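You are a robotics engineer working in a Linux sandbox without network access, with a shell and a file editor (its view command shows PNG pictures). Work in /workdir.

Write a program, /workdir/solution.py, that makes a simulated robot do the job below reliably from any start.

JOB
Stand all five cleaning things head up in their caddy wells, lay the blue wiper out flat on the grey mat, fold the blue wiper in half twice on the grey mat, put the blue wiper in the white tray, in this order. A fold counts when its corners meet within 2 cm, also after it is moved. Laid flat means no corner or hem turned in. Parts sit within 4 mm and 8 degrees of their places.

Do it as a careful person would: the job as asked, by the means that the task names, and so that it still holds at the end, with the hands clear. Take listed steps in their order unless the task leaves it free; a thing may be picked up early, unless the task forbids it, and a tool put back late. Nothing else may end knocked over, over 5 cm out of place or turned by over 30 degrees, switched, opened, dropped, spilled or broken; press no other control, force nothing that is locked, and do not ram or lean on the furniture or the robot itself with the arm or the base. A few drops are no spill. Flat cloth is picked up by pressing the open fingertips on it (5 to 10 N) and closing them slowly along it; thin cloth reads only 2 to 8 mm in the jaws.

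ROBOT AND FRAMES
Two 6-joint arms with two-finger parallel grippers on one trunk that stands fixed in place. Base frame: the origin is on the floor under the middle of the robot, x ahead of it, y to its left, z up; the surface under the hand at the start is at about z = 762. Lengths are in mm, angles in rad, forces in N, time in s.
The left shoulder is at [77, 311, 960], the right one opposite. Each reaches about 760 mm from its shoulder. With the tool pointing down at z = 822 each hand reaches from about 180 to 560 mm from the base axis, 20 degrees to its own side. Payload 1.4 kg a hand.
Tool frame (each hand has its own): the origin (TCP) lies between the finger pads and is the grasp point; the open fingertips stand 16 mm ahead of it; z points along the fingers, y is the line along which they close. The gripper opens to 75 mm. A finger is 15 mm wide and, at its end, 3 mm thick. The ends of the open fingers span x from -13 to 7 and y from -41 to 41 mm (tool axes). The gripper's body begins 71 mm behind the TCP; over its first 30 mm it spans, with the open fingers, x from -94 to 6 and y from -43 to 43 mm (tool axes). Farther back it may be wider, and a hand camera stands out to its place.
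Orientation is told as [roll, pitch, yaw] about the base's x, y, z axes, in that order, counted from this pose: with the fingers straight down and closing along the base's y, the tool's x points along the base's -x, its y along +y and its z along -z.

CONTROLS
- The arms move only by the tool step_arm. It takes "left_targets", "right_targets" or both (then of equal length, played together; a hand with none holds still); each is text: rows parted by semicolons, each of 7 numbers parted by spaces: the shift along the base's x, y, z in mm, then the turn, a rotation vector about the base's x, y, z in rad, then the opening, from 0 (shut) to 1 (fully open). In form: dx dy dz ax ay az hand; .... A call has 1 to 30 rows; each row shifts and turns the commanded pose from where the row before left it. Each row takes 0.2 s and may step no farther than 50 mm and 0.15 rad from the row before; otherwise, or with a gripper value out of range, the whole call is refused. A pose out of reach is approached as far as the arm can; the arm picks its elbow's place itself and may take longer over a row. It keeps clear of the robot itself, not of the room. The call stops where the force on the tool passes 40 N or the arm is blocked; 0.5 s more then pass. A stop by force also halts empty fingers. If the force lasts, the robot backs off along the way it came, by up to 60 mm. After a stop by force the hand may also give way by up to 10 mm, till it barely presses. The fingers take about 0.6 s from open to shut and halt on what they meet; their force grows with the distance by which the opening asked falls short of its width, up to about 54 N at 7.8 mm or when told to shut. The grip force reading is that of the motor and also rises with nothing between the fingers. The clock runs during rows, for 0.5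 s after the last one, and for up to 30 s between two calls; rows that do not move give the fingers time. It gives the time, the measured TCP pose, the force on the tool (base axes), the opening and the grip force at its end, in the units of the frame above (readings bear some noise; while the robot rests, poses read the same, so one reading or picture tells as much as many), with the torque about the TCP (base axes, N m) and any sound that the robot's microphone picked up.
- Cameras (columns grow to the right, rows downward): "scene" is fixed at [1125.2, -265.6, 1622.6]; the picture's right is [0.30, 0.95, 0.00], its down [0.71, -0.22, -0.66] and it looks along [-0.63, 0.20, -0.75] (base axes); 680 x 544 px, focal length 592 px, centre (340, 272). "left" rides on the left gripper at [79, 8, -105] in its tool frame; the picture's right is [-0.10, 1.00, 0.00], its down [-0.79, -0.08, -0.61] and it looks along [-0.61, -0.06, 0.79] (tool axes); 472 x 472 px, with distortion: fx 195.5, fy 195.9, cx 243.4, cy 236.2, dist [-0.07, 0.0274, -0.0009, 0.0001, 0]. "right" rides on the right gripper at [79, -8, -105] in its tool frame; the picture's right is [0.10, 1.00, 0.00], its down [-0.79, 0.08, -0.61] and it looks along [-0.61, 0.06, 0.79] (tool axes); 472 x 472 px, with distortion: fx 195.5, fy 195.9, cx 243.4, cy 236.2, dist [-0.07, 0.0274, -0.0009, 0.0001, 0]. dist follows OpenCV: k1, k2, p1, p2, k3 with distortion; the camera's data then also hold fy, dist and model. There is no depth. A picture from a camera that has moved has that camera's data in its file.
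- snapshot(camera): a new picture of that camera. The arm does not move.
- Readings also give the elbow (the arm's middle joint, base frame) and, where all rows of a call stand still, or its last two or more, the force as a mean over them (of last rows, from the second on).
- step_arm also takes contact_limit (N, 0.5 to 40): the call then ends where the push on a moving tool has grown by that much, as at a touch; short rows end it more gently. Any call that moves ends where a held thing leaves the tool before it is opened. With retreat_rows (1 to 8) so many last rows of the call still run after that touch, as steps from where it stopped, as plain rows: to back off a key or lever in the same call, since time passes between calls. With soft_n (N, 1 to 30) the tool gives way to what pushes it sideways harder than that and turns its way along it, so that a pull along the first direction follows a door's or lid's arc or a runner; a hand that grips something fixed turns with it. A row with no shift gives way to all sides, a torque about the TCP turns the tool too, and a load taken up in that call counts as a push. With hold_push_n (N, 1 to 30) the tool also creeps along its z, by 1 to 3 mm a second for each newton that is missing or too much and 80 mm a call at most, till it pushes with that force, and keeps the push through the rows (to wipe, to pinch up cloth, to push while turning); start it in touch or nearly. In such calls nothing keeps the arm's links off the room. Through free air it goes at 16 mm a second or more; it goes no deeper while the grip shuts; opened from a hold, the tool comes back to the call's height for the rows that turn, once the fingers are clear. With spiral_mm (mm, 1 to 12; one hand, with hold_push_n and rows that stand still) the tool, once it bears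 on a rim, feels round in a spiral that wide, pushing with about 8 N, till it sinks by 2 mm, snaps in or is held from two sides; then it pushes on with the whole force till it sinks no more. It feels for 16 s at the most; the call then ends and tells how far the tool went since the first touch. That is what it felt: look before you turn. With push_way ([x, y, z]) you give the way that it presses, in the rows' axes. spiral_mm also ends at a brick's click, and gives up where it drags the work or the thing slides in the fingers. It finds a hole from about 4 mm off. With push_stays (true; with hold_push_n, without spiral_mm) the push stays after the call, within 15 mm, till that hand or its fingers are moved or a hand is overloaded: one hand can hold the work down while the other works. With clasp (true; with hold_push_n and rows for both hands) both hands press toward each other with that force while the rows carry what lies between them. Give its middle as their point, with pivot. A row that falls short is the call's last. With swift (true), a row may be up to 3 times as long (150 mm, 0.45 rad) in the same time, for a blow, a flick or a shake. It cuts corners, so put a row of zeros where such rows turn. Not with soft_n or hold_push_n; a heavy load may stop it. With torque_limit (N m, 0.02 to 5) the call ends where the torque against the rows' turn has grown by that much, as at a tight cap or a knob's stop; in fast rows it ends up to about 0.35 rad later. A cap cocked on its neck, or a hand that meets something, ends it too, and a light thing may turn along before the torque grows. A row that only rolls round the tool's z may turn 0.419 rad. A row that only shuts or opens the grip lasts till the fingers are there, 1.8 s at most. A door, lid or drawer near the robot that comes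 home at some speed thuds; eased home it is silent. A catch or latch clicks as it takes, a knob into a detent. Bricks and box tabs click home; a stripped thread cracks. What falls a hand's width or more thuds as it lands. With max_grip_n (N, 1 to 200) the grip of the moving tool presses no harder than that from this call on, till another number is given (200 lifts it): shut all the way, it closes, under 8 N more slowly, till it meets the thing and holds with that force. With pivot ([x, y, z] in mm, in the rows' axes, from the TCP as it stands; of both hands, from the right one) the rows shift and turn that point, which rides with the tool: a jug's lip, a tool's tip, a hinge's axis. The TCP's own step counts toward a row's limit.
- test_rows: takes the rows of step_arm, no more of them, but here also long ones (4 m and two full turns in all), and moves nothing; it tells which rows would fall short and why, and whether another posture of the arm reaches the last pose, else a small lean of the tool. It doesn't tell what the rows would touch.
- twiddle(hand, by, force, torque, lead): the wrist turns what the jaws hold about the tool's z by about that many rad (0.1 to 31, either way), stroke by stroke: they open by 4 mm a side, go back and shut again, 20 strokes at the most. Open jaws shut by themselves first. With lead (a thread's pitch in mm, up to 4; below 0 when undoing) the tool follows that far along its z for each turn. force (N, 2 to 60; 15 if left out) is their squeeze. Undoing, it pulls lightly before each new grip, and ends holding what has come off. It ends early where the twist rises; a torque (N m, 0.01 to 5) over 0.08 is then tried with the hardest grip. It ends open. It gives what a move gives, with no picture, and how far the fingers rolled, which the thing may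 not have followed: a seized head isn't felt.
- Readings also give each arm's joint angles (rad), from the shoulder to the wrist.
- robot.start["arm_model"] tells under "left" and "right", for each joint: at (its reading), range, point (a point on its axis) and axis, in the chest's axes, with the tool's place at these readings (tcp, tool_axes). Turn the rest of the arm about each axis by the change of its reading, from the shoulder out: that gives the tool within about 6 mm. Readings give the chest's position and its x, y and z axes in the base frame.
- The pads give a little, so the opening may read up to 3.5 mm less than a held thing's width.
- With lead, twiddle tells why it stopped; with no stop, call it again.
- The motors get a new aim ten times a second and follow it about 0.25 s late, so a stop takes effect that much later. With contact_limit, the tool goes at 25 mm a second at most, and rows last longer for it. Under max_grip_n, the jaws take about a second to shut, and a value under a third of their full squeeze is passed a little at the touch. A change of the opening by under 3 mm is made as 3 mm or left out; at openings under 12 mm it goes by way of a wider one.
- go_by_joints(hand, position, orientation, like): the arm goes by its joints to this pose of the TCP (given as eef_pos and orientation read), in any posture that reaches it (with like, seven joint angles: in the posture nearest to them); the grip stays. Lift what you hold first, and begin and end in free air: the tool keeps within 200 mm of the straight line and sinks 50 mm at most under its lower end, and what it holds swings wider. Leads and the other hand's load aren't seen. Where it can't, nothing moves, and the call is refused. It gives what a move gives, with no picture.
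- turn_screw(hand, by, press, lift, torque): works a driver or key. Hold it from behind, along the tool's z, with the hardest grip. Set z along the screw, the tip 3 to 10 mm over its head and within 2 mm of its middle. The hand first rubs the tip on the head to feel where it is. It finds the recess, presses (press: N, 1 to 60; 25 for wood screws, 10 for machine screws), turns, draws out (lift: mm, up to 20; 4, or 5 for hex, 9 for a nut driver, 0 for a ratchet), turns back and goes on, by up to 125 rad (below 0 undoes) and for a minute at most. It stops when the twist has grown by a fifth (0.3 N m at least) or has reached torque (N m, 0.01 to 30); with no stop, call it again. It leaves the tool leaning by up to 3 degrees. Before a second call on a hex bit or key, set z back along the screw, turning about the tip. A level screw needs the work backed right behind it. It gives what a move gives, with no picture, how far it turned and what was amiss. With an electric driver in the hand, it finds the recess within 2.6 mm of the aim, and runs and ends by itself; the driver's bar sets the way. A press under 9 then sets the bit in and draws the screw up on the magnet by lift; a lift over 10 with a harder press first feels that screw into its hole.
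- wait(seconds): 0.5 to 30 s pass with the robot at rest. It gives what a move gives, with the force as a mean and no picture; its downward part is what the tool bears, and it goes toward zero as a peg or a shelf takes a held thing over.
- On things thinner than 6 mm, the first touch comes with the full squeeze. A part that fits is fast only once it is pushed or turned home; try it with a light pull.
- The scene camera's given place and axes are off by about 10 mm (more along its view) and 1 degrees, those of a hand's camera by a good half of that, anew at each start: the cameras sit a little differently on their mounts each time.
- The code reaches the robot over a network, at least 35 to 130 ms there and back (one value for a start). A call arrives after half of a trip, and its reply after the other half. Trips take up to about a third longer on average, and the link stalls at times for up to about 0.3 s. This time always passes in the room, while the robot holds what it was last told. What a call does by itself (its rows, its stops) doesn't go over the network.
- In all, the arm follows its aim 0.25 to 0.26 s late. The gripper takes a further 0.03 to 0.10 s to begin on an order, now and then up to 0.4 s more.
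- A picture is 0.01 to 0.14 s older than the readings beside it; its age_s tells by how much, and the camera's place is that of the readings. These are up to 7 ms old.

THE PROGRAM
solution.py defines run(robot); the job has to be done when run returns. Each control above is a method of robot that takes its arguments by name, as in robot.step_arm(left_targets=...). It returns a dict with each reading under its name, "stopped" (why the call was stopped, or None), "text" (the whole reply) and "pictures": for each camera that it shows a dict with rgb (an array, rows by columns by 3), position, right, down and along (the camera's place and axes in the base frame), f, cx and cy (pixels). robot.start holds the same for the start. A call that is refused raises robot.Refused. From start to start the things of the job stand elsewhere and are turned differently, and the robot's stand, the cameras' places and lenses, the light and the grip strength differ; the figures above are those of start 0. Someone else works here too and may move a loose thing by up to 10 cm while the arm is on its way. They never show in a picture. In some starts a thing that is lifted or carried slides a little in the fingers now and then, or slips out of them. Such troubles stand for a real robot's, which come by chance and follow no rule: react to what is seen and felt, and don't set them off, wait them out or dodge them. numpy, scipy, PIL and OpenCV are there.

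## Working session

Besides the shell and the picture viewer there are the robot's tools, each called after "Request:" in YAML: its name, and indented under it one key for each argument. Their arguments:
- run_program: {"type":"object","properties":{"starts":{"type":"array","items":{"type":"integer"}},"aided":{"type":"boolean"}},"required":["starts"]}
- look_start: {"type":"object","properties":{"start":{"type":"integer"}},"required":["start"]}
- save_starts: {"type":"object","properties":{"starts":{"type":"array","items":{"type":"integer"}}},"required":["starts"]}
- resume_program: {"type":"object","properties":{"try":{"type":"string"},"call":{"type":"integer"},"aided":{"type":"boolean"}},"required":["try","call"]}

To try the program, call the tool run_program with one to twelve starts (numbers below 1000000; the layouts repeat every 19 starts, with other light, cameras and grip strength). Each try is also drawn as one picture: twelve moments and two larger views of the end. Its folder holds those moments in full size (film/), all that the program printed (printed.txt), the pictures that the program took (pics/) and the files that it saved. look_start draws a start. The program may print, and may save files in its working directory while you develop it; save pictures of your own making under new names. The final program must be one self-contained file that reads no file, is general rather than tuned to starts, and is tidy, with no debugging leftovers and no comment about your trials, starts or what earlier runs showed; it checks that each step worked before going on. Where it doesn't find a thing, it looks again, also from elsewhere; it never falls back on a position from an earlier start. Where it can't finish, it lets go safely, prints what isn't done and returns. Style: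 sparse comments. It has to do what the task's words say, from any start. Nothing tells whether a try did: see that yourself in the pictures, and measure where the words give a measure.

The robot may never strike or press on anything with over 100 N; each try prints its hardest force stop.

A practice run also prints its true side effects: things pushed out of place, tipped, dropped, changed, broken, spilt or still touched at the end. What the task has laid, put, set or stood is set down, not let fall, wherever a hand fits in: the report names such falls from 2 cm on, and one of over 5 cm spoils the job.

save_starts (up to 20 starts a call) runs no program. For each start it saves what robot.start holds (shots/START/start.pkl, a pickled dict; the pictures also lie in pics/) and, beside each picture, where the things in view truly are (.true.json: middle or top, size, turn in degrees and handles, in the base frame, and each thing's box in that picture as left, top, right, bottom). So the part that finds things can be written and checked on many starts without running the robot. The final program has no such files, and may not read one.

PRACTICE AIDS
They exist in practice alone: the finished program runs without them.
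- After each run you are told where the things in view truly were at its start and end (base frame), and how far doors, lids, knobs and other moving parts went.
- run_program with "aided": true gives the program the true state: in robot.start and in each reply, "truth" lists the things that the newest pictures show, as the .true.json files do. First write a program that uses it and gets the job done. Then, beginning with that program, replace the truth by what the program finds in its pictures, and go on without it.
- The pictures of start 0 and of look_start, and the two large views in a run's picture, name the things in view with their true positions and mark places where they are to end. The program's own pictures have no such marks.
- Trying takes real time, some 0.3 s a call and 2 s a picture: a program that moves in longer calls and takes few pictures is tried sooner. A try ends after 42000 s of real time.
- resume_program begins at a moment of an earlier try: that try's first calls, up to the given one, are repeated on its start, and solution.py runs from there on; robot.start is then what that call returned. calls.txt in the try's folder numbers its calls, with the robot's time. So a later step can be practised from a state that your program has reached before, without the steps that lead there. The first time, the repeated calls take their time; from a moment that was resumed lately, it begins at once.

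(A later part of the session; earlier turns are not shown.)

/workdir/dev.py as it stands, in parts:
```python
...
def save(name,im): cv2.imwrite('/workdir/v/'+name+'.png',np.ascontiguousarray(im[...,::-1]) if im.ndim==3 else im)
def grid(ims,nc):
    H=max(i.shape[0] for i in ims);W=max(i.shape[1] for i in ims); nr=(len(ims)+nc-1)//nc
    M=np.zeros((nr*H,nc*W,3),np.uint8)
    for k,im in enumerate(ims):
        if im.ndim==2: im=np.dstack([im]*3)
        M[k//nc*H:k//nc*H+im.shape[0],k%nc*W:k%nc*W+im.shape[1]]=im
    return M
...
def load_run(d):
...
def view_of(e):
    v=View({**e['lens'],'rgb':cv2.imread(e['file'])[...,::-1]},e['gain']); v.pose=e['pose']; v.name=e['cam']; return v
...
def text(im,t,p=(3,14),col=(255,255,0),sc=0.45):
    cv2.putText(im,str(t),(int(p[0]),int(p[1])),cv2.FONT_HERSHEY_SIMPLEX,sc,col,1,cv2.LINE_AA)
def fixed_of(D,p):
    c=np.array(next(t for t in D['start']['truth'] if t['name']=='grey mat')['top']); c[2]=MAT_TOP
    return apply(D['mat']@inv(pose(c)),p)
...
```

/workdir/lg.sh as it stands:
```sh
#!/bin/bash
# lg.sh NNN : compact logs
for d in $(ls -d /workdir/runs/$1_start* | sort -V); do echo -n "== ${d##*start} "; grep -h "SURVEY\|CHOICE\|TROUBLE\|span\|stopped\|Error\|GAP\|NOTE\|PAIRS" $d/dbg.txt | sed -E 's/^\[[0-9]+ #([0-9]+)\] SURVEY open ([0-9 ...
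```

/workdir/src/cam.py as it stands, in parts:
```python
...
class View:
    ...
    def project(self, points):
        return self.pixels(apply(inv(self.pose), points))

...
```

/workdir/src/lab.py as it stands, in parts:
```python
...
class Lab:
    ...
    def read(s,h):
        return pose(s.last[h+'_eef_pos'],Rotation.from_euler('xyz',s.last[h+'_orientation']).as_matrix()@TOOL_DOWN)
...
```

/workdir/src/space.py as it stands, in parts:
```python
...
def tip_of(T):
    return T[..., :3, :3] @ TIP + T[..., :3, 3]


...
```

Request:
run_program:
  starts: [0,1,2,3,5,7,8,9,10,13,14,17]
  aided: true

```text
start 0: the program ran to its end; ended at 402 s after 247 calls; force stops 0; side effects: none; picture: runs/052_start0/film.png
truly, at the start (base frame, mm): cleaning caddy middle [390.0, 441.0, 778.0], turned -166.0 degrees; alcohol dispenser middle [415.0, 206.0, 806.0], turned 11.0 degrees; swab tube middle [405.0, 326.0, 803.0], turned 45.0 degrees; flux pen middle [266.0, 281.0, 767.0], turned 1.0 degrees; board brush middle [335.0, 279.0, 776.0], turned 3.0 degrees; cleaning gel bottle middle [536.0, 252.0, 804.0], turned 68.0 degrees; blue wiper middle [356.0, -339.0, 783.0], its own corners [[290.0, -286.0, 769.0], [348.0, -405.0, 761.0], [368.0, -409.0, 761.0], [383.0, -223.0, 763.0]], 27% lying open; grey mat top [455.0, -50.0, 762.0], turned -90.0 degrees; wiper tray top [600.0, -375.0, 764.0], turned -90.0 degrees; white tray middle [600.0, -375.0, 772.0], turned -90.0 degrees
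truly, at the end (base frame, mm): cleaning caddy middle [390.0, 441.0, 778.0], turned -166.0 degrees; alcohol dispenser middle [415.0, 206.0, 806.0], turned 11.0 degrees; swab tube middle [405.0, 326.0, 803.0], turned 45.0 degrees; flux pen middle [266.0, 281.0, 767.0], turned 1.0 degrees; board brush middle [335.0, 279.0, 776.0], turned 3.0 degrees; cleaning gel bottle middle [536.0, 252.0, 804.0], turned 68.0 degrees; blue wiper middle [355.0, -258.0, 775.0], its own corners [[289.0, -278.0, 761.0], [321.0, -112.0, 769.0], [308.0, -148.0, 763.0], [347.0, -377.0, 761.0]], 36% lying open; grey mat top [455.0, -50.0, 762.0], turned -90.0 degrees; wiper tray top [600.0, -375.0, 764.0], turned -90.0 degrees; white tray middle [600.0, -375.0, 772.0], turned -90.0 degrees
EXCEPTION

start 1: the program ran to its end; ended at 393 s after 238 calls; force stops 0; side effects: none; picture: runs/052_start1/film.png
truly, at the start (base frame, mm): cleaning caddy middle [528.0, 207.0, 779.0], turned 106.0 degrees; alcohol dispenser middle [410.0, 150.0, 806.0], turned -85.0 degrees; swab tube middle [412.0, 240.0, 803.0], turned -127.0 degrees; flux pen middle [236.0, 288.0, 767.0], turned 164.0 degrees; board brush middle [334.0, 226.0, 776.0], turned 0.0 degrees; cleaning gel bottle middle [347.0, 129.0, 804.0], turned -113.0 degrees; blue wiper middle [314.0, -441.0, 784.0], its own corners [[269.0, -379.0, 762.0], [291.0, -492.0, 772.0], [319.0, -508.0, 761.0], [362.0, -343.0, 761.0]], 23% lying open; grey mat top [455.0, -100.0, 762.0], turned -90.0 degrees; wiper tray top [635.0, -425.0, 764.0], turned -83.0 degrees; white tray middle [635.0, -425.0, 772.0], turned -83.0 degrees
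truly, at the end (base frame, mm): cleaning caddy middle [528.0, 207.0, 779.0], turned 106.0 degrees; alcohol dispenser middle [410.0, 150.0, 806.0], turned -85.0 degrees; swab tube middle [412.0, 240.0, 803.0], turned -127.0 degrees; flux pen middle [236.0, 288.0, 767.0], turned 164.0 degrees; board brush middle [334.0, 226.0, 776.0], turned 0.0 degrees; cleaning gel bottle middle [347.0, 129.0, 804.0], turned -113.0 degrees; blue wiper middle [341.0, -274.0, 772.0], its own corners [[457.0, -185.0, 763.0], [279.0, -142.0, 767.0], [379.0, -226.0, 766.0], [397.0, -460.0, 761.0]], 48% lying open; grey mat top [455.0, -100.0, 762.0], turned -90.0 degrees; wiper tray top [635.0, -425.0, 764.0], turned -83.0 degrees; white tray middle [635.0, -425.0, 772.0], turned -83.0 degrees
EXCEPTION

start 2: the program ran to its end; ended at 449 s after 255 calls; force stops 0; side effects: none; picture: runs/052_start2/film.png
truly, at the start (base frame, mm): cleaning caddy middle [511.0, 219.0, 779.0], turned 111.0 degrees; alcohol dispenser middle [398.0, 198.0, 806.0], turned 71.0 degrees; swab tube middle [390.0, 267.0, 803.0], turned -8.0 degrees; flux pen middle [243.0, 273.0, 777.0], turned -3.0 degrees; board brush middle [286.0, 275.0, 776.0], turned 0.0 degrees; cleaning gel bottle middle [275.0, 395.0, 804.0], turned 141.0 degrees; blue wiper middle [301.0, -392.0, 778.0], its own corners [[234.0, -342.0, 761.0], [266.0, -470.0, 788.0], [317.0, -462.0, 772.0], [351.0, -276.0, 761.0]], 30% lying open; grey mat top [405.0, -50.0, 762.0], turned -90.0 degrees; wiper tray top [571.0, -380.0, 764.0], turned -95.0 degrees; white tray middle [571.0, -380.0, 772.0], turned -95.0 degrees
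truly, at the end (base frame, mm): cleaning caddy middle [511.0, 219.0, 779.0], turned 111.0 degrees; alcohol dispenser middle [398.0, 198.0, 806.0], turned 71.0 degrees; swab tube middle [390.0, 267.0, 803.0], turned -8.0 degrees; flux pen middle [243.0, 273.0, 777.0], turned -3.0 degrees; board brush middle [286.0, 275.0, 776.0], turned 0.0 degrees; cleaning gel bottle middle [275.0, 395.0, 804.0], turned 141.0 degrees; blue wiper middle [419.0, -81.0, 764.0], its own corners [[280.0, -227.0, 767.0], [562.0, -223.0, 763.0], [564.0, 69.0, 763.0], [318.0, 7.0, 764.0]], 92% lying open; grey mat top [405.0, -50.0, 762.0], turned -90.0 degrees; wiper tray top [571.0, -380.0, 764.0], turned -95.0 degrees; white tray middle [571.0, -380.0, 772.0], turned -95.0 degrees; white plastic bag middle [631.0, 560.0, 788.0]
EXCEPTION

start 3: the program ran to its end; ended at 370 s after 209 calls; force stops 0; side effects: none; picture: runs/052_start3/film.png
truly, at the start (base frame, mm): cleaning caddy middle [514.0, 508.0, 778.0], turned 103.0 degrees; alcohol dispenser middle [524.0, 282.0, 806.0], turned -141.0 degrees; swab tube middle [414.0, 513.0, 803.0], turned -1.0 degrees; flux pen middle [347.0, 408.0, 767.0], turned 15.0 degrees; board brush middle [293.0, 379.0, 776.0], turned 3.0 degrees; cleaning gel bottle middle [409.0, 344.0, 804.0], turned 85.0 degrees; blue wiper middle [289.0, -260.0, 779.0], its own corners [[230.0, -208.0, 761.0], [260.0, -343.0, 761.0], [331.0, -325.0, 774.0], [337.0, -153.0, 761.0]], 27% lying open; grey mat top [405.0, 50.0, 762.0], turned -90.0 degrees; wiper tray top [628.0, -277.0, 764.0], turned -88.0 degrees
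truly, at the end (base frame, mm): cleaning caddy middle [514.0, 508.0, 778.0], turned 103.0 degrees; alcohol dispenser middle [524.0, 282.0, 806.0], turned -141.0 degrees; swab tube middle [414.0, 513.0, 803.0], turned -1.0 degrees; flux pen middle [347.0, 408.0, 767.0], turned 15.0 degrees; board brush middle [293.0, 379.0, 776.0], turned 3.0 degrees; cleaning gel bottle middle [409.0, 344.0, 804.0], turned 85.0 degrees; blue wiper middle [345.0, 18.0, 768.0], its own corners [[397.0, 168.0, 763.0], [359.0, 64.0, 763.0], [295.0, -170.0, 773.0], [472.0, -44.0, 763.0]], 60% lying open; grey mat top [405.0, 50.0, 762.0], turned -90.0 degrees; wiper tray top [628.0, -277.0, 764.0], turned -88.0 degrees
EXCEPTION

start 5: the program ran to its end; ended at 416 s after 238 calls; force stops 0; side effects: none; picture: runs/052_start5/film.png
truly, at the start (base frame, mm): cleaning caddy middle [617.0, 363.0, 778.0], turned 118.0 degrees; alcohol dispenser middle [532.0, 200.0, 808.0], turned 84.0 degrees; swab tube middle [348.0, 455.0, 803.0], turned -98.0 degrees; flux pen middle [433.0, 408.0, 767.0], turned 12.0 degrees; board brush middle [386.0, 326.0, 776.0], turned 0.0 degrees; cleaning gel bottle middle [488.0, 325.0, 804.0], turned 19.0 degrees; blue wiper middle [406.0, -305.0, 781.0], its own corners [[349.0, -243.0, 763.0], [373.0, -376.0, 776.0], [420.0, -378.0, 782.0], [451.0, -212.0, 761.0]], 26% lying open; grey mat top [505.0, 0.0, 762.0], turned -90.0 degrees; wiper tray top [650.0, -325.0, 764.0], turned -90.0 degrees
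truly, at the end (base frame, mm): cleaning caddy middle [617.0, 363.0, 778.0], turned 118.0 degrees; alcohol dispenser middle [532.0, 200.0, 808.0], turned 84.0 degrees; swab tube middle [348.0, 455.0, 803.0], turned -98.0 degrees; flux pen middle [433.0, 408.0, 767.0], turned 12.0 degrees; board brush middle [386.0, 326.0, 776.0], turned 0.0 degrees; cleaning gel bottle middle [488.0, 325.0, 804.0], turned 19.0 degrees; blue wiper middle [589.0, -283.0, 775.0], its own corners [[695.0, -403.0, 774.0], [599.0, -152.0, 772.0], [557.0, -130.0, 763.0], [705.0, -370.0, 765.0]], 41% lying open; grey mat top [505.0, 0.0, 762.0], turned -90.0 degrees; wiper tray top [650.0, -325.0, 764.0], turned -90.0 degrees

start 7: the program ran to its end; ended at 520 s after 288 calls; force stops 0; side effects: none; picture: runs/052_start7/film.png
truly, at the start (base frame, mm): cleaning caddy middle [527.0, 471.0, 778.0], turned -147.0 degrees; alcohol dispenser middle [405.0, 338.0, 806.0], turned -57.0 degrees; swab tube middle [371.0, 465.0, 803.0], turned -90.0 degrees; flux pen middle [244.0, 432.0, 777.0], turned 0.0 degrees; board brush middle [288.0, 425.0, 776.0], turned -3.0 degrees; cleaning gel bottle middle [229.0, 342.0, 804.0], turned -93.0 degrees; blue wiper middle [313.0, -239.0, 779.0], its own corners [[264.0, -199.0, 761.0], [279.0, -318.0, 770.0], [318.0, -296.0, 789.0], [380.0, -165.0, 761.0]], 27% lying open; grey mat top [405.0, 100.0, 762.0], turned -90.0 degrees; wiper tray top [618.0, -209.0, 764.0], turned -77.0 degrees; white tray middle [618.0, -209.0, 772.0], turned -77.0 degrees
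truly, at the end (base frame, mm): cleaning caddy middle [527.0, 471.0, 778.0], turned -147.0 degrees; alcohol dispenser middle [405.0, 338.0, 806.0], turned -57.0 degrees; swab tube middle [371.0, 465.0, 803.0], turned -90.0 degrees; flux pen middle [244.0, 432.0, 777.0], turned 0.0 degrees; board brush middle [288.0, 425.0, 776.0], turned -3.0 degrees; cleaning gel bottle middle [229.0, 342.0, 804.0], turned -93.0 degrees; blue wiper middle [415.0, 82.0, 766.0], its own corners [[270.0, 18.0, 765.0], [283.0, 218.0, 770.0], [564.0, 219.0, 768.0], [530.0, -35.0, 763.0]], 83% lying open; grey mat top [405.0, 100.0, 762.0], turned -90.0 degrees; wiper tray top [618.0, -209.0, 764.0], turned -77.0 degrees
EXCEPTION

start 8: the program ran to its end; ended at 487 s after 267 calls; force stops 0; side effects: none; picture: runs/052_start8/film.png
truly, at the start (base frame, mm): cleaning caddy middle [611.0, 398.0, 778.0], turned -58.0 degrees; alcohol dispenser middle [416.0, 303.0, 806.0], turned -81.0 degrees; swab tube middle [417.0, 563.0, 803.0], turned -175.0 degrees; flux pen middle [265.0, 374.0, 767.0], turned 3.0 degrees; board brush middle [339.0, 380.0, 776.0], turned 4.0 degrees; cleaning gel bottle middle [345.0, 492.0, 804.0], turned 33.0 degrees; blue wiper middle [346.0, -326.0, 778.0], its own corners [[289.0, -260.0, 761.0], [323.0, -385.0, 763.0], [345.0, -394.0, 788.0], [391.0, -211.0, 761.0]], 28% lying open; grey mat top [455.0, 50.0, 762.0], turned -90.0 degrees; wiper tray top [631.0, -288.0, 764.0], turned -89.0 degrees
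truly, at the end (base frame, mm): cleaning caddy middle [611.0, 398.0, 778.0], turned -58.0 degrees; alcohol dispenser middle [416.0, 303.0, 806.0], turned -81.0 degrees; swab tube middle [417.0, 563.0, 803.0], turned -175.0 degrees; flux pen middle [265.0, 374.0, 767.0], turned 3.0 degrees; board brush middle [339.0, 380.0, 776.0], turned 4.0 degrees; cleaning gel bottle middle [345.0, 492.0, 804.0], turned 33.0 degrees; blue wiper middle [374.0, -270.0, 779.0], its own corners [[374.0, -373.0, 763.0], [365.0, -274.0, 777.0], [451.0, -261.0, 761.0], [399.0, -174.0, 767.0]], 23% lying open; grey mat top [455.0, 50.0, 762.0], turned -90.0 degrees; wiper tray top [631.0, -288.0, 764.0], turned -89.0 degrees
EXCEPTION

start 9: the program ran to its end; ended at 587 s after 378 calls; force stops 0; side effects: none; picture: runs/052_start9/film.png
truly, at the start (base frame, mm): cleaning caddy middle [579.0, 476.0, 778.0], turned 77.0 degrees; alcohol dispenser middle [437.0, 350.0, 806.0], turned -117.0 degrees; swab tube middle [455.0, 484.0, 803.0], turned -92.0 degrees; flux pen middle [294.0, 432.0, 777.0], turned 0.0 degrees; board brush middle [336.0, 426.0, 776.0], turned 0.0 degrees; cleaning gel bottle middle [435.0, 537.0, 804.0], turned -179.0 degrees; blue wiper middle [342.0, -263.0, 778.0], its own corners [[303.0, -215.0, 766.0], [286.0, -331.0, 761.0], [356.0, -329.0, 803.0], [406.0, -142.0, 761.0]], 32% lying open; grey mat top [455.0, 100.0, 762.0], turned -90.0 degrees; wiper tray top [611.0, -238.0, 764.0], turned -89.0 degrees
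truly, at the end (base frame, mm): cleaning caddy middle [579.0, 476.0, 778.0], turned 77.0 degrees; alcohol dispenser middle [437.0, 350.0, 806.0], turned -117.0 degrees; swab tube middle [455.0, 484.0, 803.0], turned -92.0 degrees; flux pen middle [294.0, 432.0, 777.0], turned 0.0 degrees; board brush middle [336.0, 426.0, 776.0], turned 0.0 degrees; cleaning gel bottle middle [435.0, 537.0, 804.0], turned -179.0 degrees; blue wiper middle [471.0, -152.0, 774.0], its own corners [[328.0, -128.0, 771.0], [425.0, -152.0, 783.0], [635.0, -269.0, 765.0], [365.0, -203.0, 764.0]], 43% lying open; grey mat top [455.0, 100.0, 762.0], turned -90.0 degrees; wiper tray top [611.0, -239.0, 764.0], turned -89.0 degrees

start 10: the program ran to its end; ended at 465 s after 292 calls; force stops 0; side effects: none; picture: runs/052_start10/film.png
truly, at the start (base frame, mm): cleaning caddy middle [661.0, 266.0, 779.0], turned 94.0 degrees; alcohol dispenser middle [456.0, 257.0, 806.0], turned -16.0 degrees; swab tube middle [484.0, 482.0, 803.0], turned 68.0 degrees; flux pen middle [294.0, 332.0, 777.0], turned 0.0 degrees; board brush middle [344.0, 331.0, 776.0], turned 5.0 degrees; cleaning gel bottle middle [520.0, 406.0, 804.0], turned 41.0 degrees; blue wiper middle [315.0, -343.0, 777.0], its own corners [[275.0, -294.0, 761.0], [264.0, -423.0, 761.0], [301.0, -407.0, 786.0], [389.0, -263.0, 761.0]], 28% lying open; grey mat top [455.0, 0.0, 762.0], turned -90.0 degrees; wiper tray top [613.0, -331.0, 764.0], turned -87.0 degrees; white tray middle [613.0, -331.0, 772.0], turned -87.0 degrees
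truly, at the end (base frame, mm): cleaning caddy middle [661.0, 266.0, 779.0], turned 94.0 degrees; alcohol dispenser middle [456.0, 257.0, 806.0], turned -16.0 degrees; swab tube middle [484.0, 482.0, 803.0], turned 68.0 degrees; flux pen middle [294.0, 332.0, 777.0], turned 0.0 degrees; board brush middle [344.0, 331.0, 776.0], turned 5.0 degrees; cleaning gel bottle middle [520.0, 406.0, 804.0], turned 41.0 degrees; blue wiper middle [464.0, -40.0, 765.0], its own corners [[580.0, 135.0, 763.0], [306.0, 67.0, 763.0], [354.0, -211.0, 761.0], [573.0, -131.0, 766.0]], 90% lying open; grey mat top [455.0, 0.0, 762.0], turned -90.0 degrees; wiper tray top [613.0, -331.0, 764.0], turned -87.0 degrees; white tray middle [613.0, -331.0, 772.0], turned -87.0 degrees
EXCEPTION

start 13: the program ran to its end; ended at 461 s after 280 calls; force stops 0; side effects: none; picture: runs/052_start13/film.png
truly, at the start (base frame, mm): cleaning caddy middle [658.0, 316.0, 778.0], turned -65.0 degrees; alcohol dispenser middle [515.0, 245.0, 806.0], turned -79.0 degrees; swab tube middle [537.0, 345.0, 803.0], turned 89.0 degrees; flux pen middle [469.0, 361.0, 767.0], turned -5.0 degrees; board brush middle [381.0, 330.0, 776.0], turned -2.0 degrees; cleaning gel bottle middle [382.0, 481.0, 804.0], turned 139.0 degrees; blue wiper middle [385.0, -301.0, 778.0], its own corners [[336.0, -234.0, 761.0], [346.0, -344.0, 770.0], [442.0, -408.0, 760.0], [436.0, -193.0, 763.0]], 35% lying open; grey mat top [505.0, 0.0, 762.0], turned -90.0 degrees; wiper tray top [698.0, -326.0, 764.0], turned -97.0 degrees
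truly, at the end (base frame, mm): cleaning caddy middle [658.0, 316.0, 778.0], turned -65.0 degrees; alcohol dispenser middle [515.0, 245.0, 806.0], turned -79.0 degrees; swab tube middle [537.0, 345.0, 803.0], turned 89.0 degrees; flux pen middle [469.0, 361.0, 767.0], turned -5.0 degrees; board brush middle [381.0, 330.0, 776.0], turned -2.0 degrees; cleaning gel bottle middle [382.0, 481.0, 804.0], turned 139.0 degrees; blue wiper middle [488.0, -35.0, 766.0], its own corners [[631.0, 112.0, 763.0], [367.0, 82.0, 782.0], [390.0, -165.0, 763.0], [629.0, -145.0, 763.0]], 84% lying open; grey mat top [505.0, 0.0, 762.0], turned -90.0 degrees; wiper tray top [698.0, -326.0, 764.0], turned -97.0 degrees
EXCEPTION

start 14: the program ran to its end; ended at 486 s after 279 calls; force stops 0; side effects: none; picture: runs/052_start14/film.png
truly, at the start (base frame, mm): cleaning caddy middle [557.0, 334.0, 778.0], turned 179.0 degrees; alcohol dispenser middle [379.0, 301.0, 806.0], turned -99.0 degrees; swab tube middle [296.0, 476.0, 803.0], turned 164.0 degrees; flux pen middle [244.0, 369.0, 777.0], turned 177.0 degrees; board brush middle [286.0, 376.0, 776.0], turned 0.0 degrees; cleaning gel bottle middle [504.0, 455.0, 804.0], turned 35.0 degrees; blue wiper middle [306.0, -258.0, 781.0], its own corners [[251.0, -201.0, 763.0], [284.0, -330.0, 765.0], [308.0, -309.0, 803.0], [363.0, -161.0, 761.0]], 25% lying open; grey mat top [405.0, 50.0, 762.0], turned -90.0 degrees; wiper tray top [571.0, -282.0, 764.0], turned -89.0 degrees; white tray middle [571.0, -282.0, 772.0], turned -89.0 degrees
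truly, at the end (base frame, mm): cleaning caddy middle [557.0, 334.0, 778.0], turned 179.0 degrees; alcohol dispenser middle [379.0, 301.0, 806.0], turned -99.0 degrees; swab tube middle [296.0, 476.0, 803.0], turned 164.0 degrees; flux pen middle [244.0, 369.0, 777.0], turned 177.0 degrees; board brush middle [286.0, 376.0, 776.0], turned 0.0 degrees; cleaning gel bottle middle [504.0, 455.0, 804.0], turned 35.0 degrees; blue wiper middle [470.0, 46.0, 769.0], its own corners [[295.0, -21.0, 777.0], [557.0, -121.0, 764.0], [544.0, 153.0, 779.0], [449.0, 131.0, 764.0]], 62% lying open; grey mat top [405.0, 50.0, 762.0], turned -90.0 degrees; wiper tray top [571.0, -282.0, 764.0], turned -89.0 degrees; white tray middle [571.0, -282.0, 772.0], turned -89.0 degrees
EXCEPTION

start 17: the program ran to its end; ended at 378 s after 236 calls; force stops 0; side effects: none; picture: runs/052_start17/film.png
truly, at the start (base frame, mm): cleaning caddy middle [456.0, 339.0, 778.0], turned 88.0 degrees; alcohol dispenser middle [394.0, 190.0, 806.0], turned -91.0 degrees; swab tube middle [284.0, 405.0, 803.0], turned 19.0 degrees; flux pen middle [245.0, 265.0, 777.0], turned 1.0 degrees; board brush middle [286.0, 276.0, 776.0], turned 0.0 degrees; cleaning gel bottle middle [368.0, 381.0, 804.0], turned -36.0 degrees; blue wiper middle [293.0, -407.0, 778.0], its own corners [[226.0, -347.0, 761.0], [225.0, -482.0, 761.0], [288.0, -470.0, 781.0], [393.0, -310.0, 761.0]], 30% lying open; grey mat top [405.0, -50.0, 762.0], turned -90.0 degrees; wiper tray top [588.0, -368.0, 764.0], turned -82.0 degrees; white tray middle [588.0, -368.0, 772.0], turned -82.0 degrees; white plastic bag middle [631.0, 561.0, 788.0]
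truly, at the end (base frame, mm): cleaning caddy middle [456.0, 339.0, 778.0], turned 88.0 degrees; alcohol dispenser middle [394.0, 190.0, 806.0], turned -91.0 degrees; swab tube middle [284.0, 405.0, 803.0], turned 19.0 degrees; flux pen middle [245.0, 265.0, 777.0], turned 1.0 degrees; board brush middle [286.0, 276.0, 776.0], turned 0.0 degrees; cleaning gel bottle middle [368.0, 381.0, 804.0], turned -36.0 degrees; blue wiper middle [378.0, -8.0, 764.0], its own corners [[454.0, 134.0, 763.0], [426.0, -145.0, 763.0], [446.0, -151.0, 767.0], [452.0, 136.0, 765.0]], 50% lying open; grey mat top [405.0, -50.0, 762.0], turned -90.0 degrees; wiper tray top [588.0, -368.0, 764.0], turned -82.0 degrees; white tray middle [588.0, -368.0, 772.0], turned -82.0 degrees; white plastic bag middle [631.0, 561.0, 788.0]
EXCEPTION
```

```bash
cd /workdir && sed -i 's/cut -c1-200/cut -c1-150/' lg.sh && ./lg.sh 052 | cut -c1-1100
```

```text
== 0 |#54 0.27 drag [3] [1] r1.9 |#66 0.49 tip [1] [3] l1.9 s317 |#90 0.6 hem [2 1] [2. 4] r1.9 l1.9 s220 |#118 0.94 hem [0 3] [3. 31] r1.9 l1.9 s205 |#151 0.93 hem [2 1] [2. 2] r1.9 l1.9 s220 |#180 0.97 hem [0 3] [3. 7] r1.9 l1.9 s206 |#210 0.93 drag [1] [1] r1.9 |#224 0.27 tip [3] [47] TROUBLE the hands can't get at the blue wiper r reach 0.22 19/55 j3 beam 152 room 79 tray apart 290 |#228 0.29 drag [3] [5] r3.3 |#243 0.34 tip [1] [6] TROUBLE the hands can't get at the blue wiper r reach 0.17 13/63 j3 beam 70 room 70 alcohol dispenser apart 290 |#247 0.36 
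== 1 |#51 0.23 drag [3] [2] r1.8 |#63 0.36 tip [1] [64] TROUBLE the hands can't get at the blue wiper r reach 0.17 19/55 j3 beam 144 room 140 alcohol dispenser apart 340 |#67 0.37 drag [1] [64] r2.2 |#80 0.44 tip [3] [2] l1.8 s286 |#106 0.61 hem [2 3] [1. 5] r1.8 l1.9 s218 |#135 0.93 hem [0 1] [7. 37] r1.8 l1.8 s185 |#162 0.84 hem [2 3] [27.  1] r1.6 l1.6 s235 |#194 0.94 hem [0 1] [5. 21] r1.8 l1.8 s185 |#222 0.93 drag [3] [5] r1.6 |#234 0.47 tip [1] [68] TROUBLE the hands can't get at the blue wiper r reach 0.17 19/55 j3 beam 144 room 140 alcohol dispenser apart 341 |#238 0.48 
== 2 |#54 0.3 drag [3] [8] LEFT r0.0 r2.1 |#77 0.36 tip [1] [61] TROUBLE the hands can't get at the blue wiper r reach 0.15 19/55 j3 beam 106 room 82 tray apart 271 |#81 0.38 drag [0] [57] r2.5 |#93 0.36 tip [2] [3] l1.7 s306 |#118 0.47 hem [1 2] [2. 3] r1.7 l1.7 s205 |#146 0.94 hem [3 0] [61.  4] r1.7 l1.7 s157 TROUBLE there is no room to lay the blue wiper down r reach 0.34 0/13 j2 beam 23 room 23 alcohol dispenser; l reach 0.28 0/13 j2 beam 23 room 23 alcoh |#171 0.28 drag [3] [94] r2.7 |#184 0.19 tip [0] [5] TROUBLE the hands can't get at the blue wiper r reach 0.15 18/54 j3 beam 106 room 82 tray apart 270 |#188 0.2 drag [0] [10] r2.1 |#200 0.36 tip [2] [2] l1.9 s298 |#225 0.56 hem [1 2] [0. 1] r1.5 l1.7 s221 |#255 0.92 
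== 3 |#54 0.27 drag [3] [4] r1.1 |#66 0.39 tip [1] [44] l1.8 s239 |#91 0.56 hem [0 1] [3. 50] r1.4 l1.8 s160 |#120 0.74 hem [2 3] [31.  2] r1.8 l2.2 s174 TROUBLE there is no room to lay the blue wiper down r reach 0.28 0/13 j2 beam 17 room 17 alcohol dispenser; l reach 0.27 0/13 j2 beam 17 room 17 alcoh |#146 0.31 drag [1] [90] TROUBLE the hands can't get at the blue wiper r reach 0.29 0/21 j3 beam 176 room 135 tray apart 252 |#150 0.31 drag [1] [90] TROUBLE the hands can't get at the blue wiper r reach 0.29 0/21 j3 beam 176 room 135 tray apart 250 |#154 0.31 drag [1] [64] r1.8 |#168 0.29 tip [2] [3] TROUBLE the hands can't get at the blue wiper r reach 0.17 19/55 j3 beam 99 room 99 alcohol dispenser apart 247 |#172 0.3 drag [2] [3] LEFT r2.2 |#185 0.29 tip [0] [60] l1.8 s253 |#209 0.6 
== 5 |#54 0.26 drag [3] [1] r6.8 |#66 0.43 tip [1] [84] l2.2 s247 |#91 0.46 hem [3 2] [9. 6] r1.9 l1.6 s233 |#127 0.74 hem [1 0] [13.  6] r1.8 l2.2 s219 |#156 0.97 flaws 9 4 [6. 3. 8. 2] [3. 4. 8. 2] true [3. 5. 7. 6] LEFT r1.8 l2.1 s276 |#194 0.53 half [30. 36] xy [29. 36] sides [143. 306. 171. 295] [24. 14.  2.  8. 20. 16] r3.1 r tilt 1.10 [-0.9  2.5 -2.3] |#213 0.27 quarter [52. 55. 41. 41. 52. 68] xy [52. 43. 40. 16. 52. 55] sides [151. 158. 177. 149] [30. 24.  8. 10.  9.  6] |#220 0.27 patted [50. 47. 40. 37. 49. 61] xy [50. 37. 40. 19. 49. 52] sides [156. 161. 177. 146] [30. 19. 12. 12. 11.  4] r2.5 |#238 0.41 tray [36. 48] xy [34. 47] 
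== 7 |#54 0.27 drag [3] [30] r2.9 |#67 0.33 tip [1] [1] TROUBLE the hands can't get at the blue wiper l reach 0.16 19/20 j3 beam 74 room 74 alcohol dispenser apart 41 |#74 0.34 drag [1] [1] r1.8 |#86 0.51 tip [3] [11] l1.8 s342 |#112 0.55 hem [2 3] [0. 46] r1.8 l0.0 l1.8 s144 TROUBLE there is no room to lay the blue wiper down r reach 0.11 0/13 j3 beam 185 room 86 tray; l reach 0.11 0/13 j3 beam 187 room 140 alcohol dispens |#149 0.23 drag [3] [46] r7.9 |#163 0.25 tip [2] [6] l1.8 s197 TROUBLE there is no room to lay the blue wiper down r reach 0.35 12/13 j5 beam 45 room 45 alcohol dispenser; l reach 0.28 0/13 j2 beam 64 room 64 alco |#187 0.19 drag [0] [19] r2.2 |#199 0.26 tip [2] [1] l1.4 s349 |#230 0.53 hem [3 2] [9. 3] r1.4 l1.8 s221 |#260 0.87 hem [1 0] [12. 25] r1.8 l1.8 s184 |#288 0.83 
== 8 |#54 0.28 drag [3] [3] r1.6 |#67 0.45 tip [1] [49] LEFT l2.1 s270 |#94 0.49 hem [3 0] [1. 1] r6.2 l1.8 s201 |#123 0.93 hem [1 2] [42.  3] r1.8 l1.8 s173 TROUBLE there is no room to lay the blue wiper down r reach 0.33 0/13 j2 beam 32 room 32 alcohol dispenser; l reach 0.37 8/13 j3 beam 32 room 32 alcoh |#150 0.24 drag [1] [52] r2.3 |#163 0.25 tip [3] [18] l1.8 s212 TROUBLE there is no room to lay the blue wiper down r reach 0.32 0/13 j2 beam 47 room 47 alcohol dispenser; l reach 0.34 0/13 j2 beam 44 room 44 alcoh |#188 0.18 drag [2] [52] r2.3 |#201 0.33 tip [1] [40] l1.6 s248 |#225 0.49 hem [3 0] [44. 26] r1.8 l6.9 s131 TROUBLE there is no room to lay the blue wiper down r reach 0.12 0/13 j3 beam 200 room 78 tray; l reach 0.12 0/13 j3 beam 190 room 140 alcohol dispens |#249 0.25 drag [0] [12] LEFT r3.0 |#263 0.21 tip [3] [30] TROUBLE the hands can't get at the blue wiper r reach 0.21 20/55 j3 beam 146 room 102 tray apart 267 |#267 0.23 
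== 9 |#54 0.32 drag [3] [4] r0.0 r2.3 |#77 0.3 tip [1] [1] l2.7 s314 |#105 0.53 hem [2 1] [2. 27] r2.3 l2.0 s214 |#135 0.95 hem [0 3] [3. 5] r2.0 l2.0 s216 |#163 0.99 flaws 3 4 [2.  2. 22. 12] [1.  3. 22.  3] true [5.  3. 40.  3] |#186 0.98 flaws 4 5 [3.  4. 21. 12] [1.  2. 21.  3] true [4.  2. 42.  4] r2.0 l2.0 s267 |#222 0.7 hem [3 0] [3. 2] r2.0 l2.0 s219 |#251 0.97 hem [1 2] [21.  1] r2.3 l2.0 s217 |#280 0.98 flaws 7 3 [2.  3.  4. 18] [1.  2.  2. 19] true [2.  2.  2. 35] |#298 0.98 flaws 8 3 [2.  3.  4. 16] [1. 4. 3. 7] true [2.  2.  2. 17] r2.0 l2.0 s280 |#336 0.51 half [26.  9] xy [26.  9] sides [146. 298. 141. 292] [6.  3.  3.  2.  4. 11] r2.3 r tilt 0.89 [-0.7 -0.9  0.3] |#353 0.26 quarter [38. 41. 47. 39. 36. 10] xy [36. 40. 46. 33. 30. 10] sides [167. 180. 147. 122] [33. 26. 11. 33.  5.  3] |#360 0.26 patted [38. 42. 48. 40. 37. 10] xy [36. 40. 47. 34. 31. 10] sides [166. 177. 147. 121] [30. 26. 10. 32.  5.  2] r2.0 |#378 0.43 tray [84. 81] xy [84. 79] 
== 10 |#54 0.28 drag [3] [30] r1.9 |#66 0.41 tip [1] [76] LEFT l1.9 s232 |#93 0.51 hem [0 1] [3. 2] r1.7 l1.4 s204 |#123 0.92 hem [2 3] [4. 30] r1.9 l1.9 s189 |#152 0.94 hem [0 1] [3. 3] r1.9 l1.9 s221 |#182 0.97 hem [2 3] [2. 28] r1.2 l2.2 s205 |#212 0.95 drag [2] [4] r1.9 |#225 0.49 tip [0] [4] l1.9 s347 |#251 0.55 hem [3 0] [30.  4] r1.9 l0.0 l1.7 s209 |#292 0.9 
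== 13 |#54 0.35 drag [3] [16] r1.8 |#66 0.39 tip [1] [47] l1.9 s282 |#94 0.55 hem [0 1] [2. 35] r1.8 l1.6 s160 |#123 0.89 hem [2 3] [2. 6] r1.9 l1.8 s218 |#152 0.95 hem [0 1] [3. 43] r1.6 l1.6 s146 |#180 0.86 hem [2 3] [14.  7] r2.2 l1.8 s220 |#210 0.96 drag [2] [4] r1.9 |#225 0.44 tip [0] [4] l1.8 s332 |#249 0.55 hem [3 0] [2. 3] r1.6 l1.6 s200 |#280 0.84 
== 14 |#54 0.25 drag [3] [5] r2.2 |#67 0.3 tip [1] [5] l1.9 s295 |#94 0.64 hem [2 1] [4. 2] r1.4 l1.8 s219 |#123 0.96 hem [0 3] [2. 6] r1.9 l1.8 s204 |#151 0.91 hem [2 1] [24.  2] r1.4 l2.2 s176 |#180 0.91 hem [0 3] [3. 3] r1.8 l1.8 s222 |#208 0.91 drag [0] [26] r2.2 |#222 0.36 tip [2] [36] l2.9 s246 |#245 0.39 hem [1 2] [4. 42] r1.4 l1.9 s254 |#279 0.62 
== 17 |#54 0.3 drag [3] [7] r1.4 LEFT TROUBLE the arms were stopped with the blue wiper r reach 0.11 27/56 j3 beam 99 room 72 tray apart 271 |#68 0.45 drag [3] [3] r2.2 |#80 0.3 tip [1] [33] TROUBLE the hands can't get at the blue wiper r reach 0.11 24/53 j3 beam 99 room 99 alcohol dispenser apart 271 |#84 0.31 drag [1] [33] r2.5 |#96 0.34 tip [3] [3] l1.8 s278 |#122 0.57 hem [2 3] [1. 2] r1.4 l1.8 s218 |#152 0.95 hem [0 1] [3. 14] r1.8 l1.8 s186 |#181 0.94 flaws 11 9 [10.  1.  6.  3] [13.  2.  6.  1] true [18.  3.  4.  3] |#198 0.94 flaws 11 7 [9. 1. 6. 2] [10.  2.  6.  1] true [14.  3.  4.  3] r1.8 l1.8 s279 |#236 0.5 half [3. 21] xy [3. 21] sides [143. 286. 143. 294] [8. 6. 5. 3. 5. 4] 
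```

```bash
cd /workdir
cat sv.py; diff <(sed -n '/def lay(self/,/def along_edge/p' old/cloth_s12.py) <(sed -n '/def lay(self/,/def along_edge/p' src/cloth.py); rm -f v/a.png; ROWS=1 python3 sv.py '052_start[0128]' 8 2.2
```

```text
exec(open('dev.py').read())
# sv.py 'run globs' ncols [cell] [tags]: top views of the surveys
ims=[]; cell=float(sys.argv[3]) if len(sys.argv)>3 else 2; tags=(sys.argv[4] if len(sys.argv)>4 else 'survey').split(','); nc=int(sys.argv[2])
for g in sys.argv[1].split():
  for run in sorted(glob.glob('runs/'+g),key=lambda r:(r[:9],len(r),r)):
    if not os.path.exists(run+'/log.pkl'): continue
    D=load_run(run); row=[]
    for e in D['log']:
        if e['cam']=='scene' and e['tag'] in tags:
            v=view_of(e)
            try: S=Sheet(v)
            except Trouble: continue
            im,f=top_view(v,S.middle,half=220,cell=cell); im=np.ascontiguousarray(np.clip(im*1.15,0,255).astype(np.uint8))
            for p in e.get('marks',[]): cv2.circle(im,tuple(int(x) for x in f(p)),7,(0,255,0),1,cv2.LINE_AA)
            t=tdict(e['truth'] or []).get('blue wiper')
            if t:
                for k,p in enumerate(fixed_of(D,np.array(t['own_corners']))): q=f(v.on_level(v.project(p),763)); dots(im,q,(255,0,0),r=2); text(im,k,q+3,(255,60,60),0.4)
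            text(im,f"{run[14:]} #{e['n']} {t['lies_open'] if t else ''}"); row.append(im)
    ims+=row+[row[0]*0]*(-len(row)%nc if os.environ.get('ROWS') else 0) if row else []
save('a',grid(ims,nc))
15c15
<         steps = lambda drag: ((SIDE + drag, SIDE + 12), (drag + 20, 40), (drag - 20, 20), (0, 6))
---
>         steps = lambda drag: ((SIDE + drag, SIDE + 2), (SIDE + drag - 70, SIDE - 26), (drag - 10, 45), (drag - 45, 20), (0, 6))
17c17
<                                    for drag in (80, 55) for dx, dy in shifts), square, 5)
---
>                                    for drag in (100, 80, 60) for dx, dy in shifts), square, 5)
```

View /workdir/v/a.png

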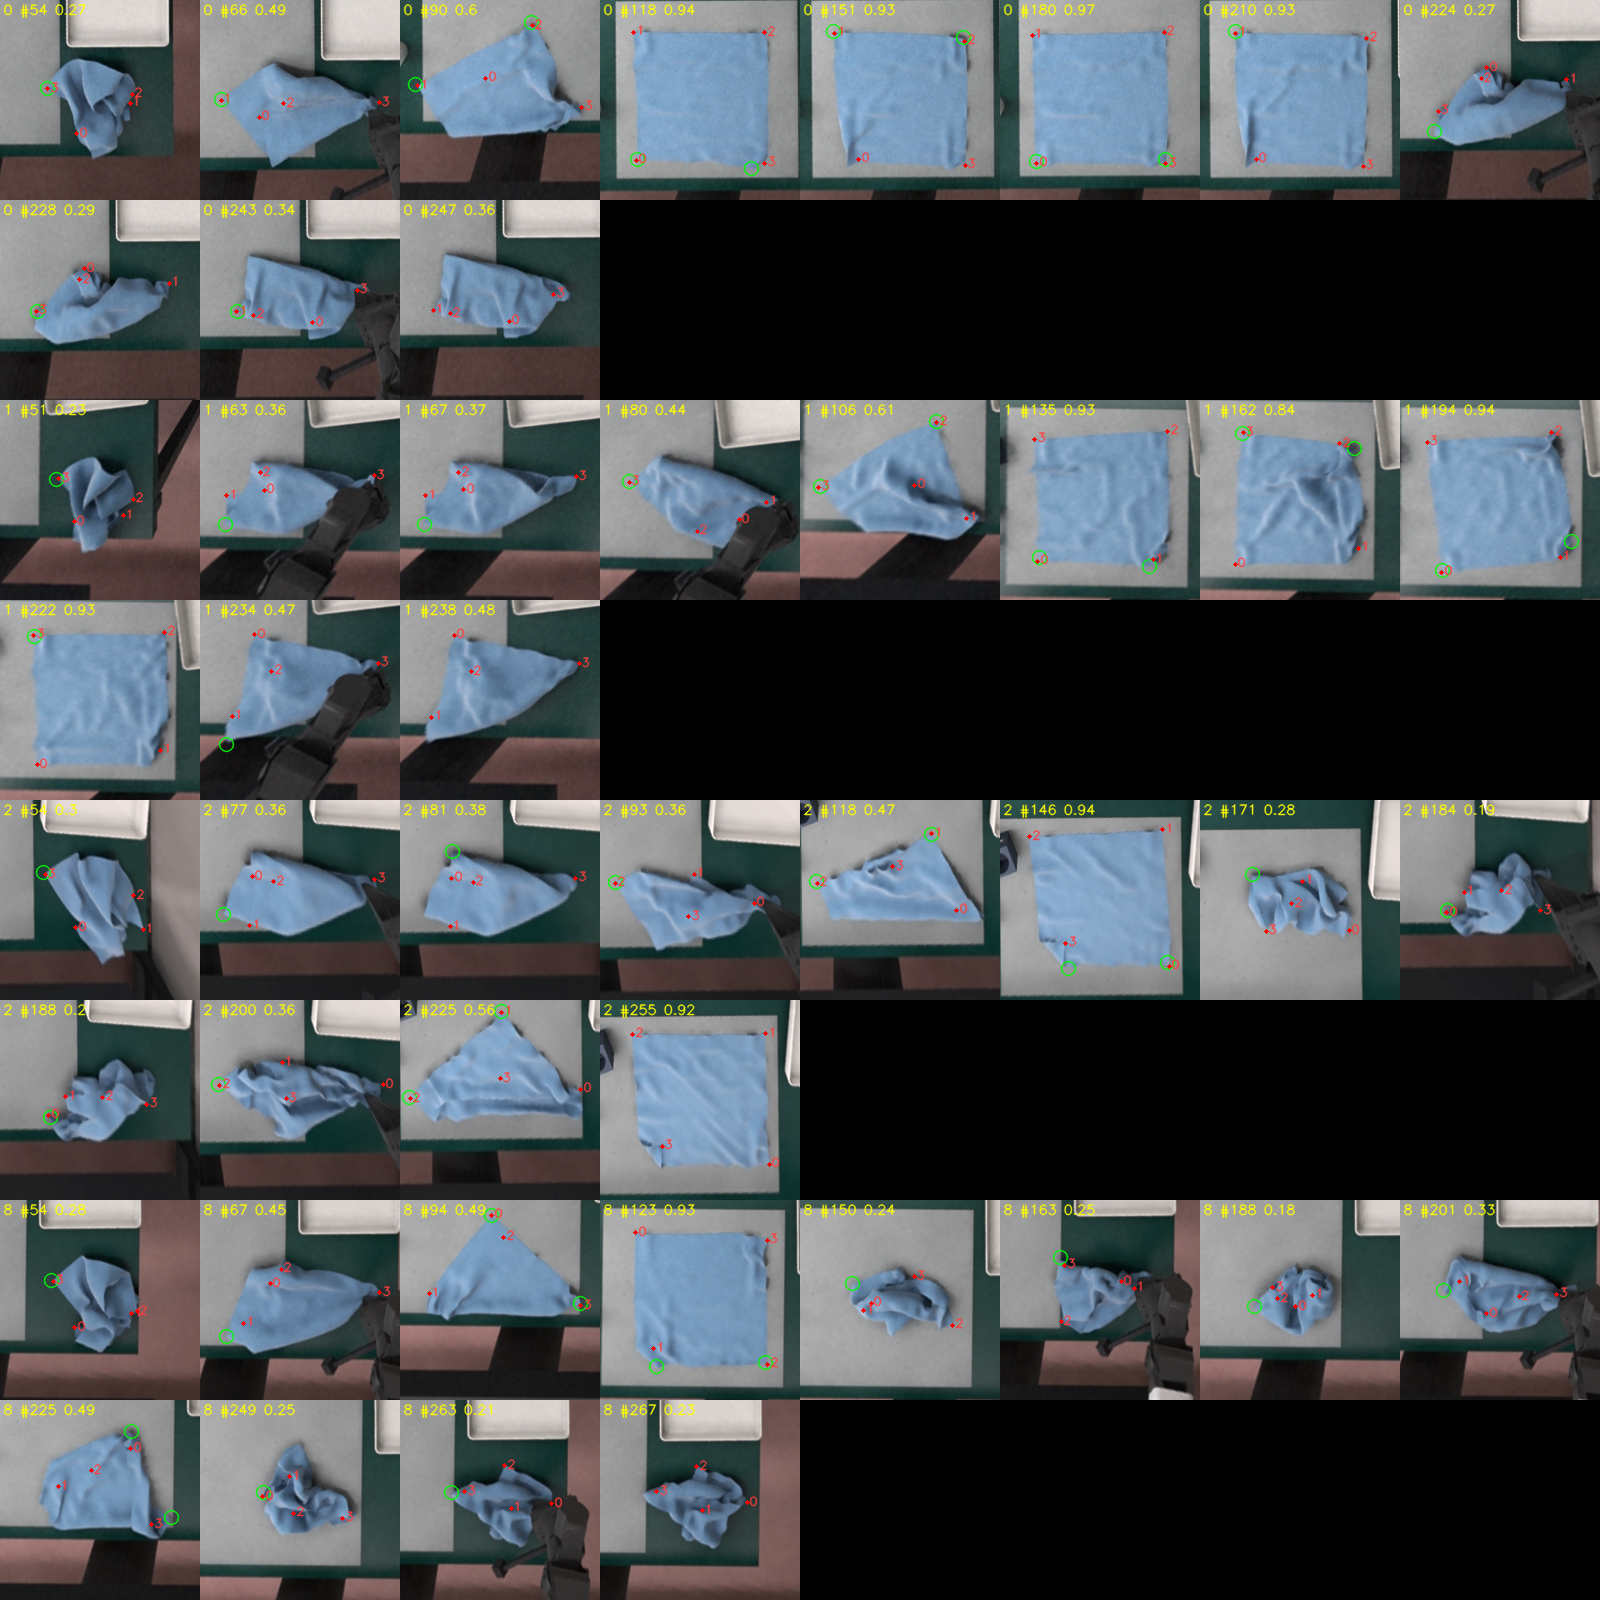

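```bash
cd /workdir && rm -f v/a.png; cat > sp.py <<'EOF'
exec(open('dev.py').read())
# sp.py run first last ncols [size] [half]: all pictures of a stretch of calls, hand pictures upright
D=load_run('runs/'+sys.argv[1]); ims=[]; S=int(sys.argv[5]) if len(sys.argv)>5 else 260; H=int(sys.argv[6]) if len(sys.argv)>6 else 75
for e in D['log']:
    if not int(sys.argv[2])<=e['n']<=int(sys.argv[3]) or (os.environ.get('TAGS') and not (e['tag'] or '').startswith(tuple(os.environ['TAGS'].split(',')))): continue
    v=view_of(e)
    if e['cam']=='scene':
        w=next((x for x in e['truth'] if x['name']=='blue wiper'),None)
        if not w: continue
        c=v.project(fixed_of(D,np.array(w['centre']))).astype(int); h=int(np.clip(np.abs(v.project(fixed_of(D,np.array(w['own_corners'])))-c).max()+14,55,150))
    else: c=v.project(tip_of(e['tools'][e['cam']])).astype(int)-[0,H//3]; h=H if e['tag']!='hang' else 150
    c=np.clip(c,h,[v.width-h,v.height-h]); im=cv2.resize(np.clip(v.image[c[1]-h:c[1]+h,c[0]-h:c[0]+h]*1.15,0,255).astype(np.uint8),(S,S),interpolation=cv2.INTER_CUBIC)
    if e['cam']!='scene': im=np.ascontiguousarray(im[::-1,::-1])
    text(im,f"{e['n']} {e['cam'][0]} {e['tag']}"); ims.append(im)
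save('a',grid(ims,int(sys.argv[4])))
EOF
python3 sp.py 052_start0 181 210 7; grep "#18[0-9]\|#19[0-9]\|#20[0-9]" runs/052_start0/dbg.txt | grep -v register | cut -c1-200
```

```text
[283 #180] SURVEY open 0.97 area 0.97 misfit [15.  7.  8.  4.  0.  5.] quad [291. 291. 293. 279.] D [284. 405. 284. 290. 409. 292.] z [2. 5. 6. 2.] top 773.0
[283 #180] hems [(3.1, array([298.4, 128.3]), array([ 301.3, -155.1])), (3.8, array([298.4, 128.3]), array([ 286.9, -124.1])), (11.4, array([ 584.2, -154. ]), array([579. , 138.9]))]
[283 #180] CHOICE hem [0 3] [3. 7.]
[290 #184] refined [array([7.1, 0.9, 0. ]), array([ 3.7, -0.3,  0. ])]
[295 #189] pressed right [2.7 1.7 1.4] [ 1.1  0.6 10.1]
[295 #190] pressed left [ 3.2 -0.   3.6] [ 1.3 -0.7  8.1]
[300 #194] lifted right GAP 1.9
[300 #195] lifted left GAP 1.9
[306 #199] span 206 [-1.7 -2.3 -2.3] [-1.8  3.1 -0.9]
```

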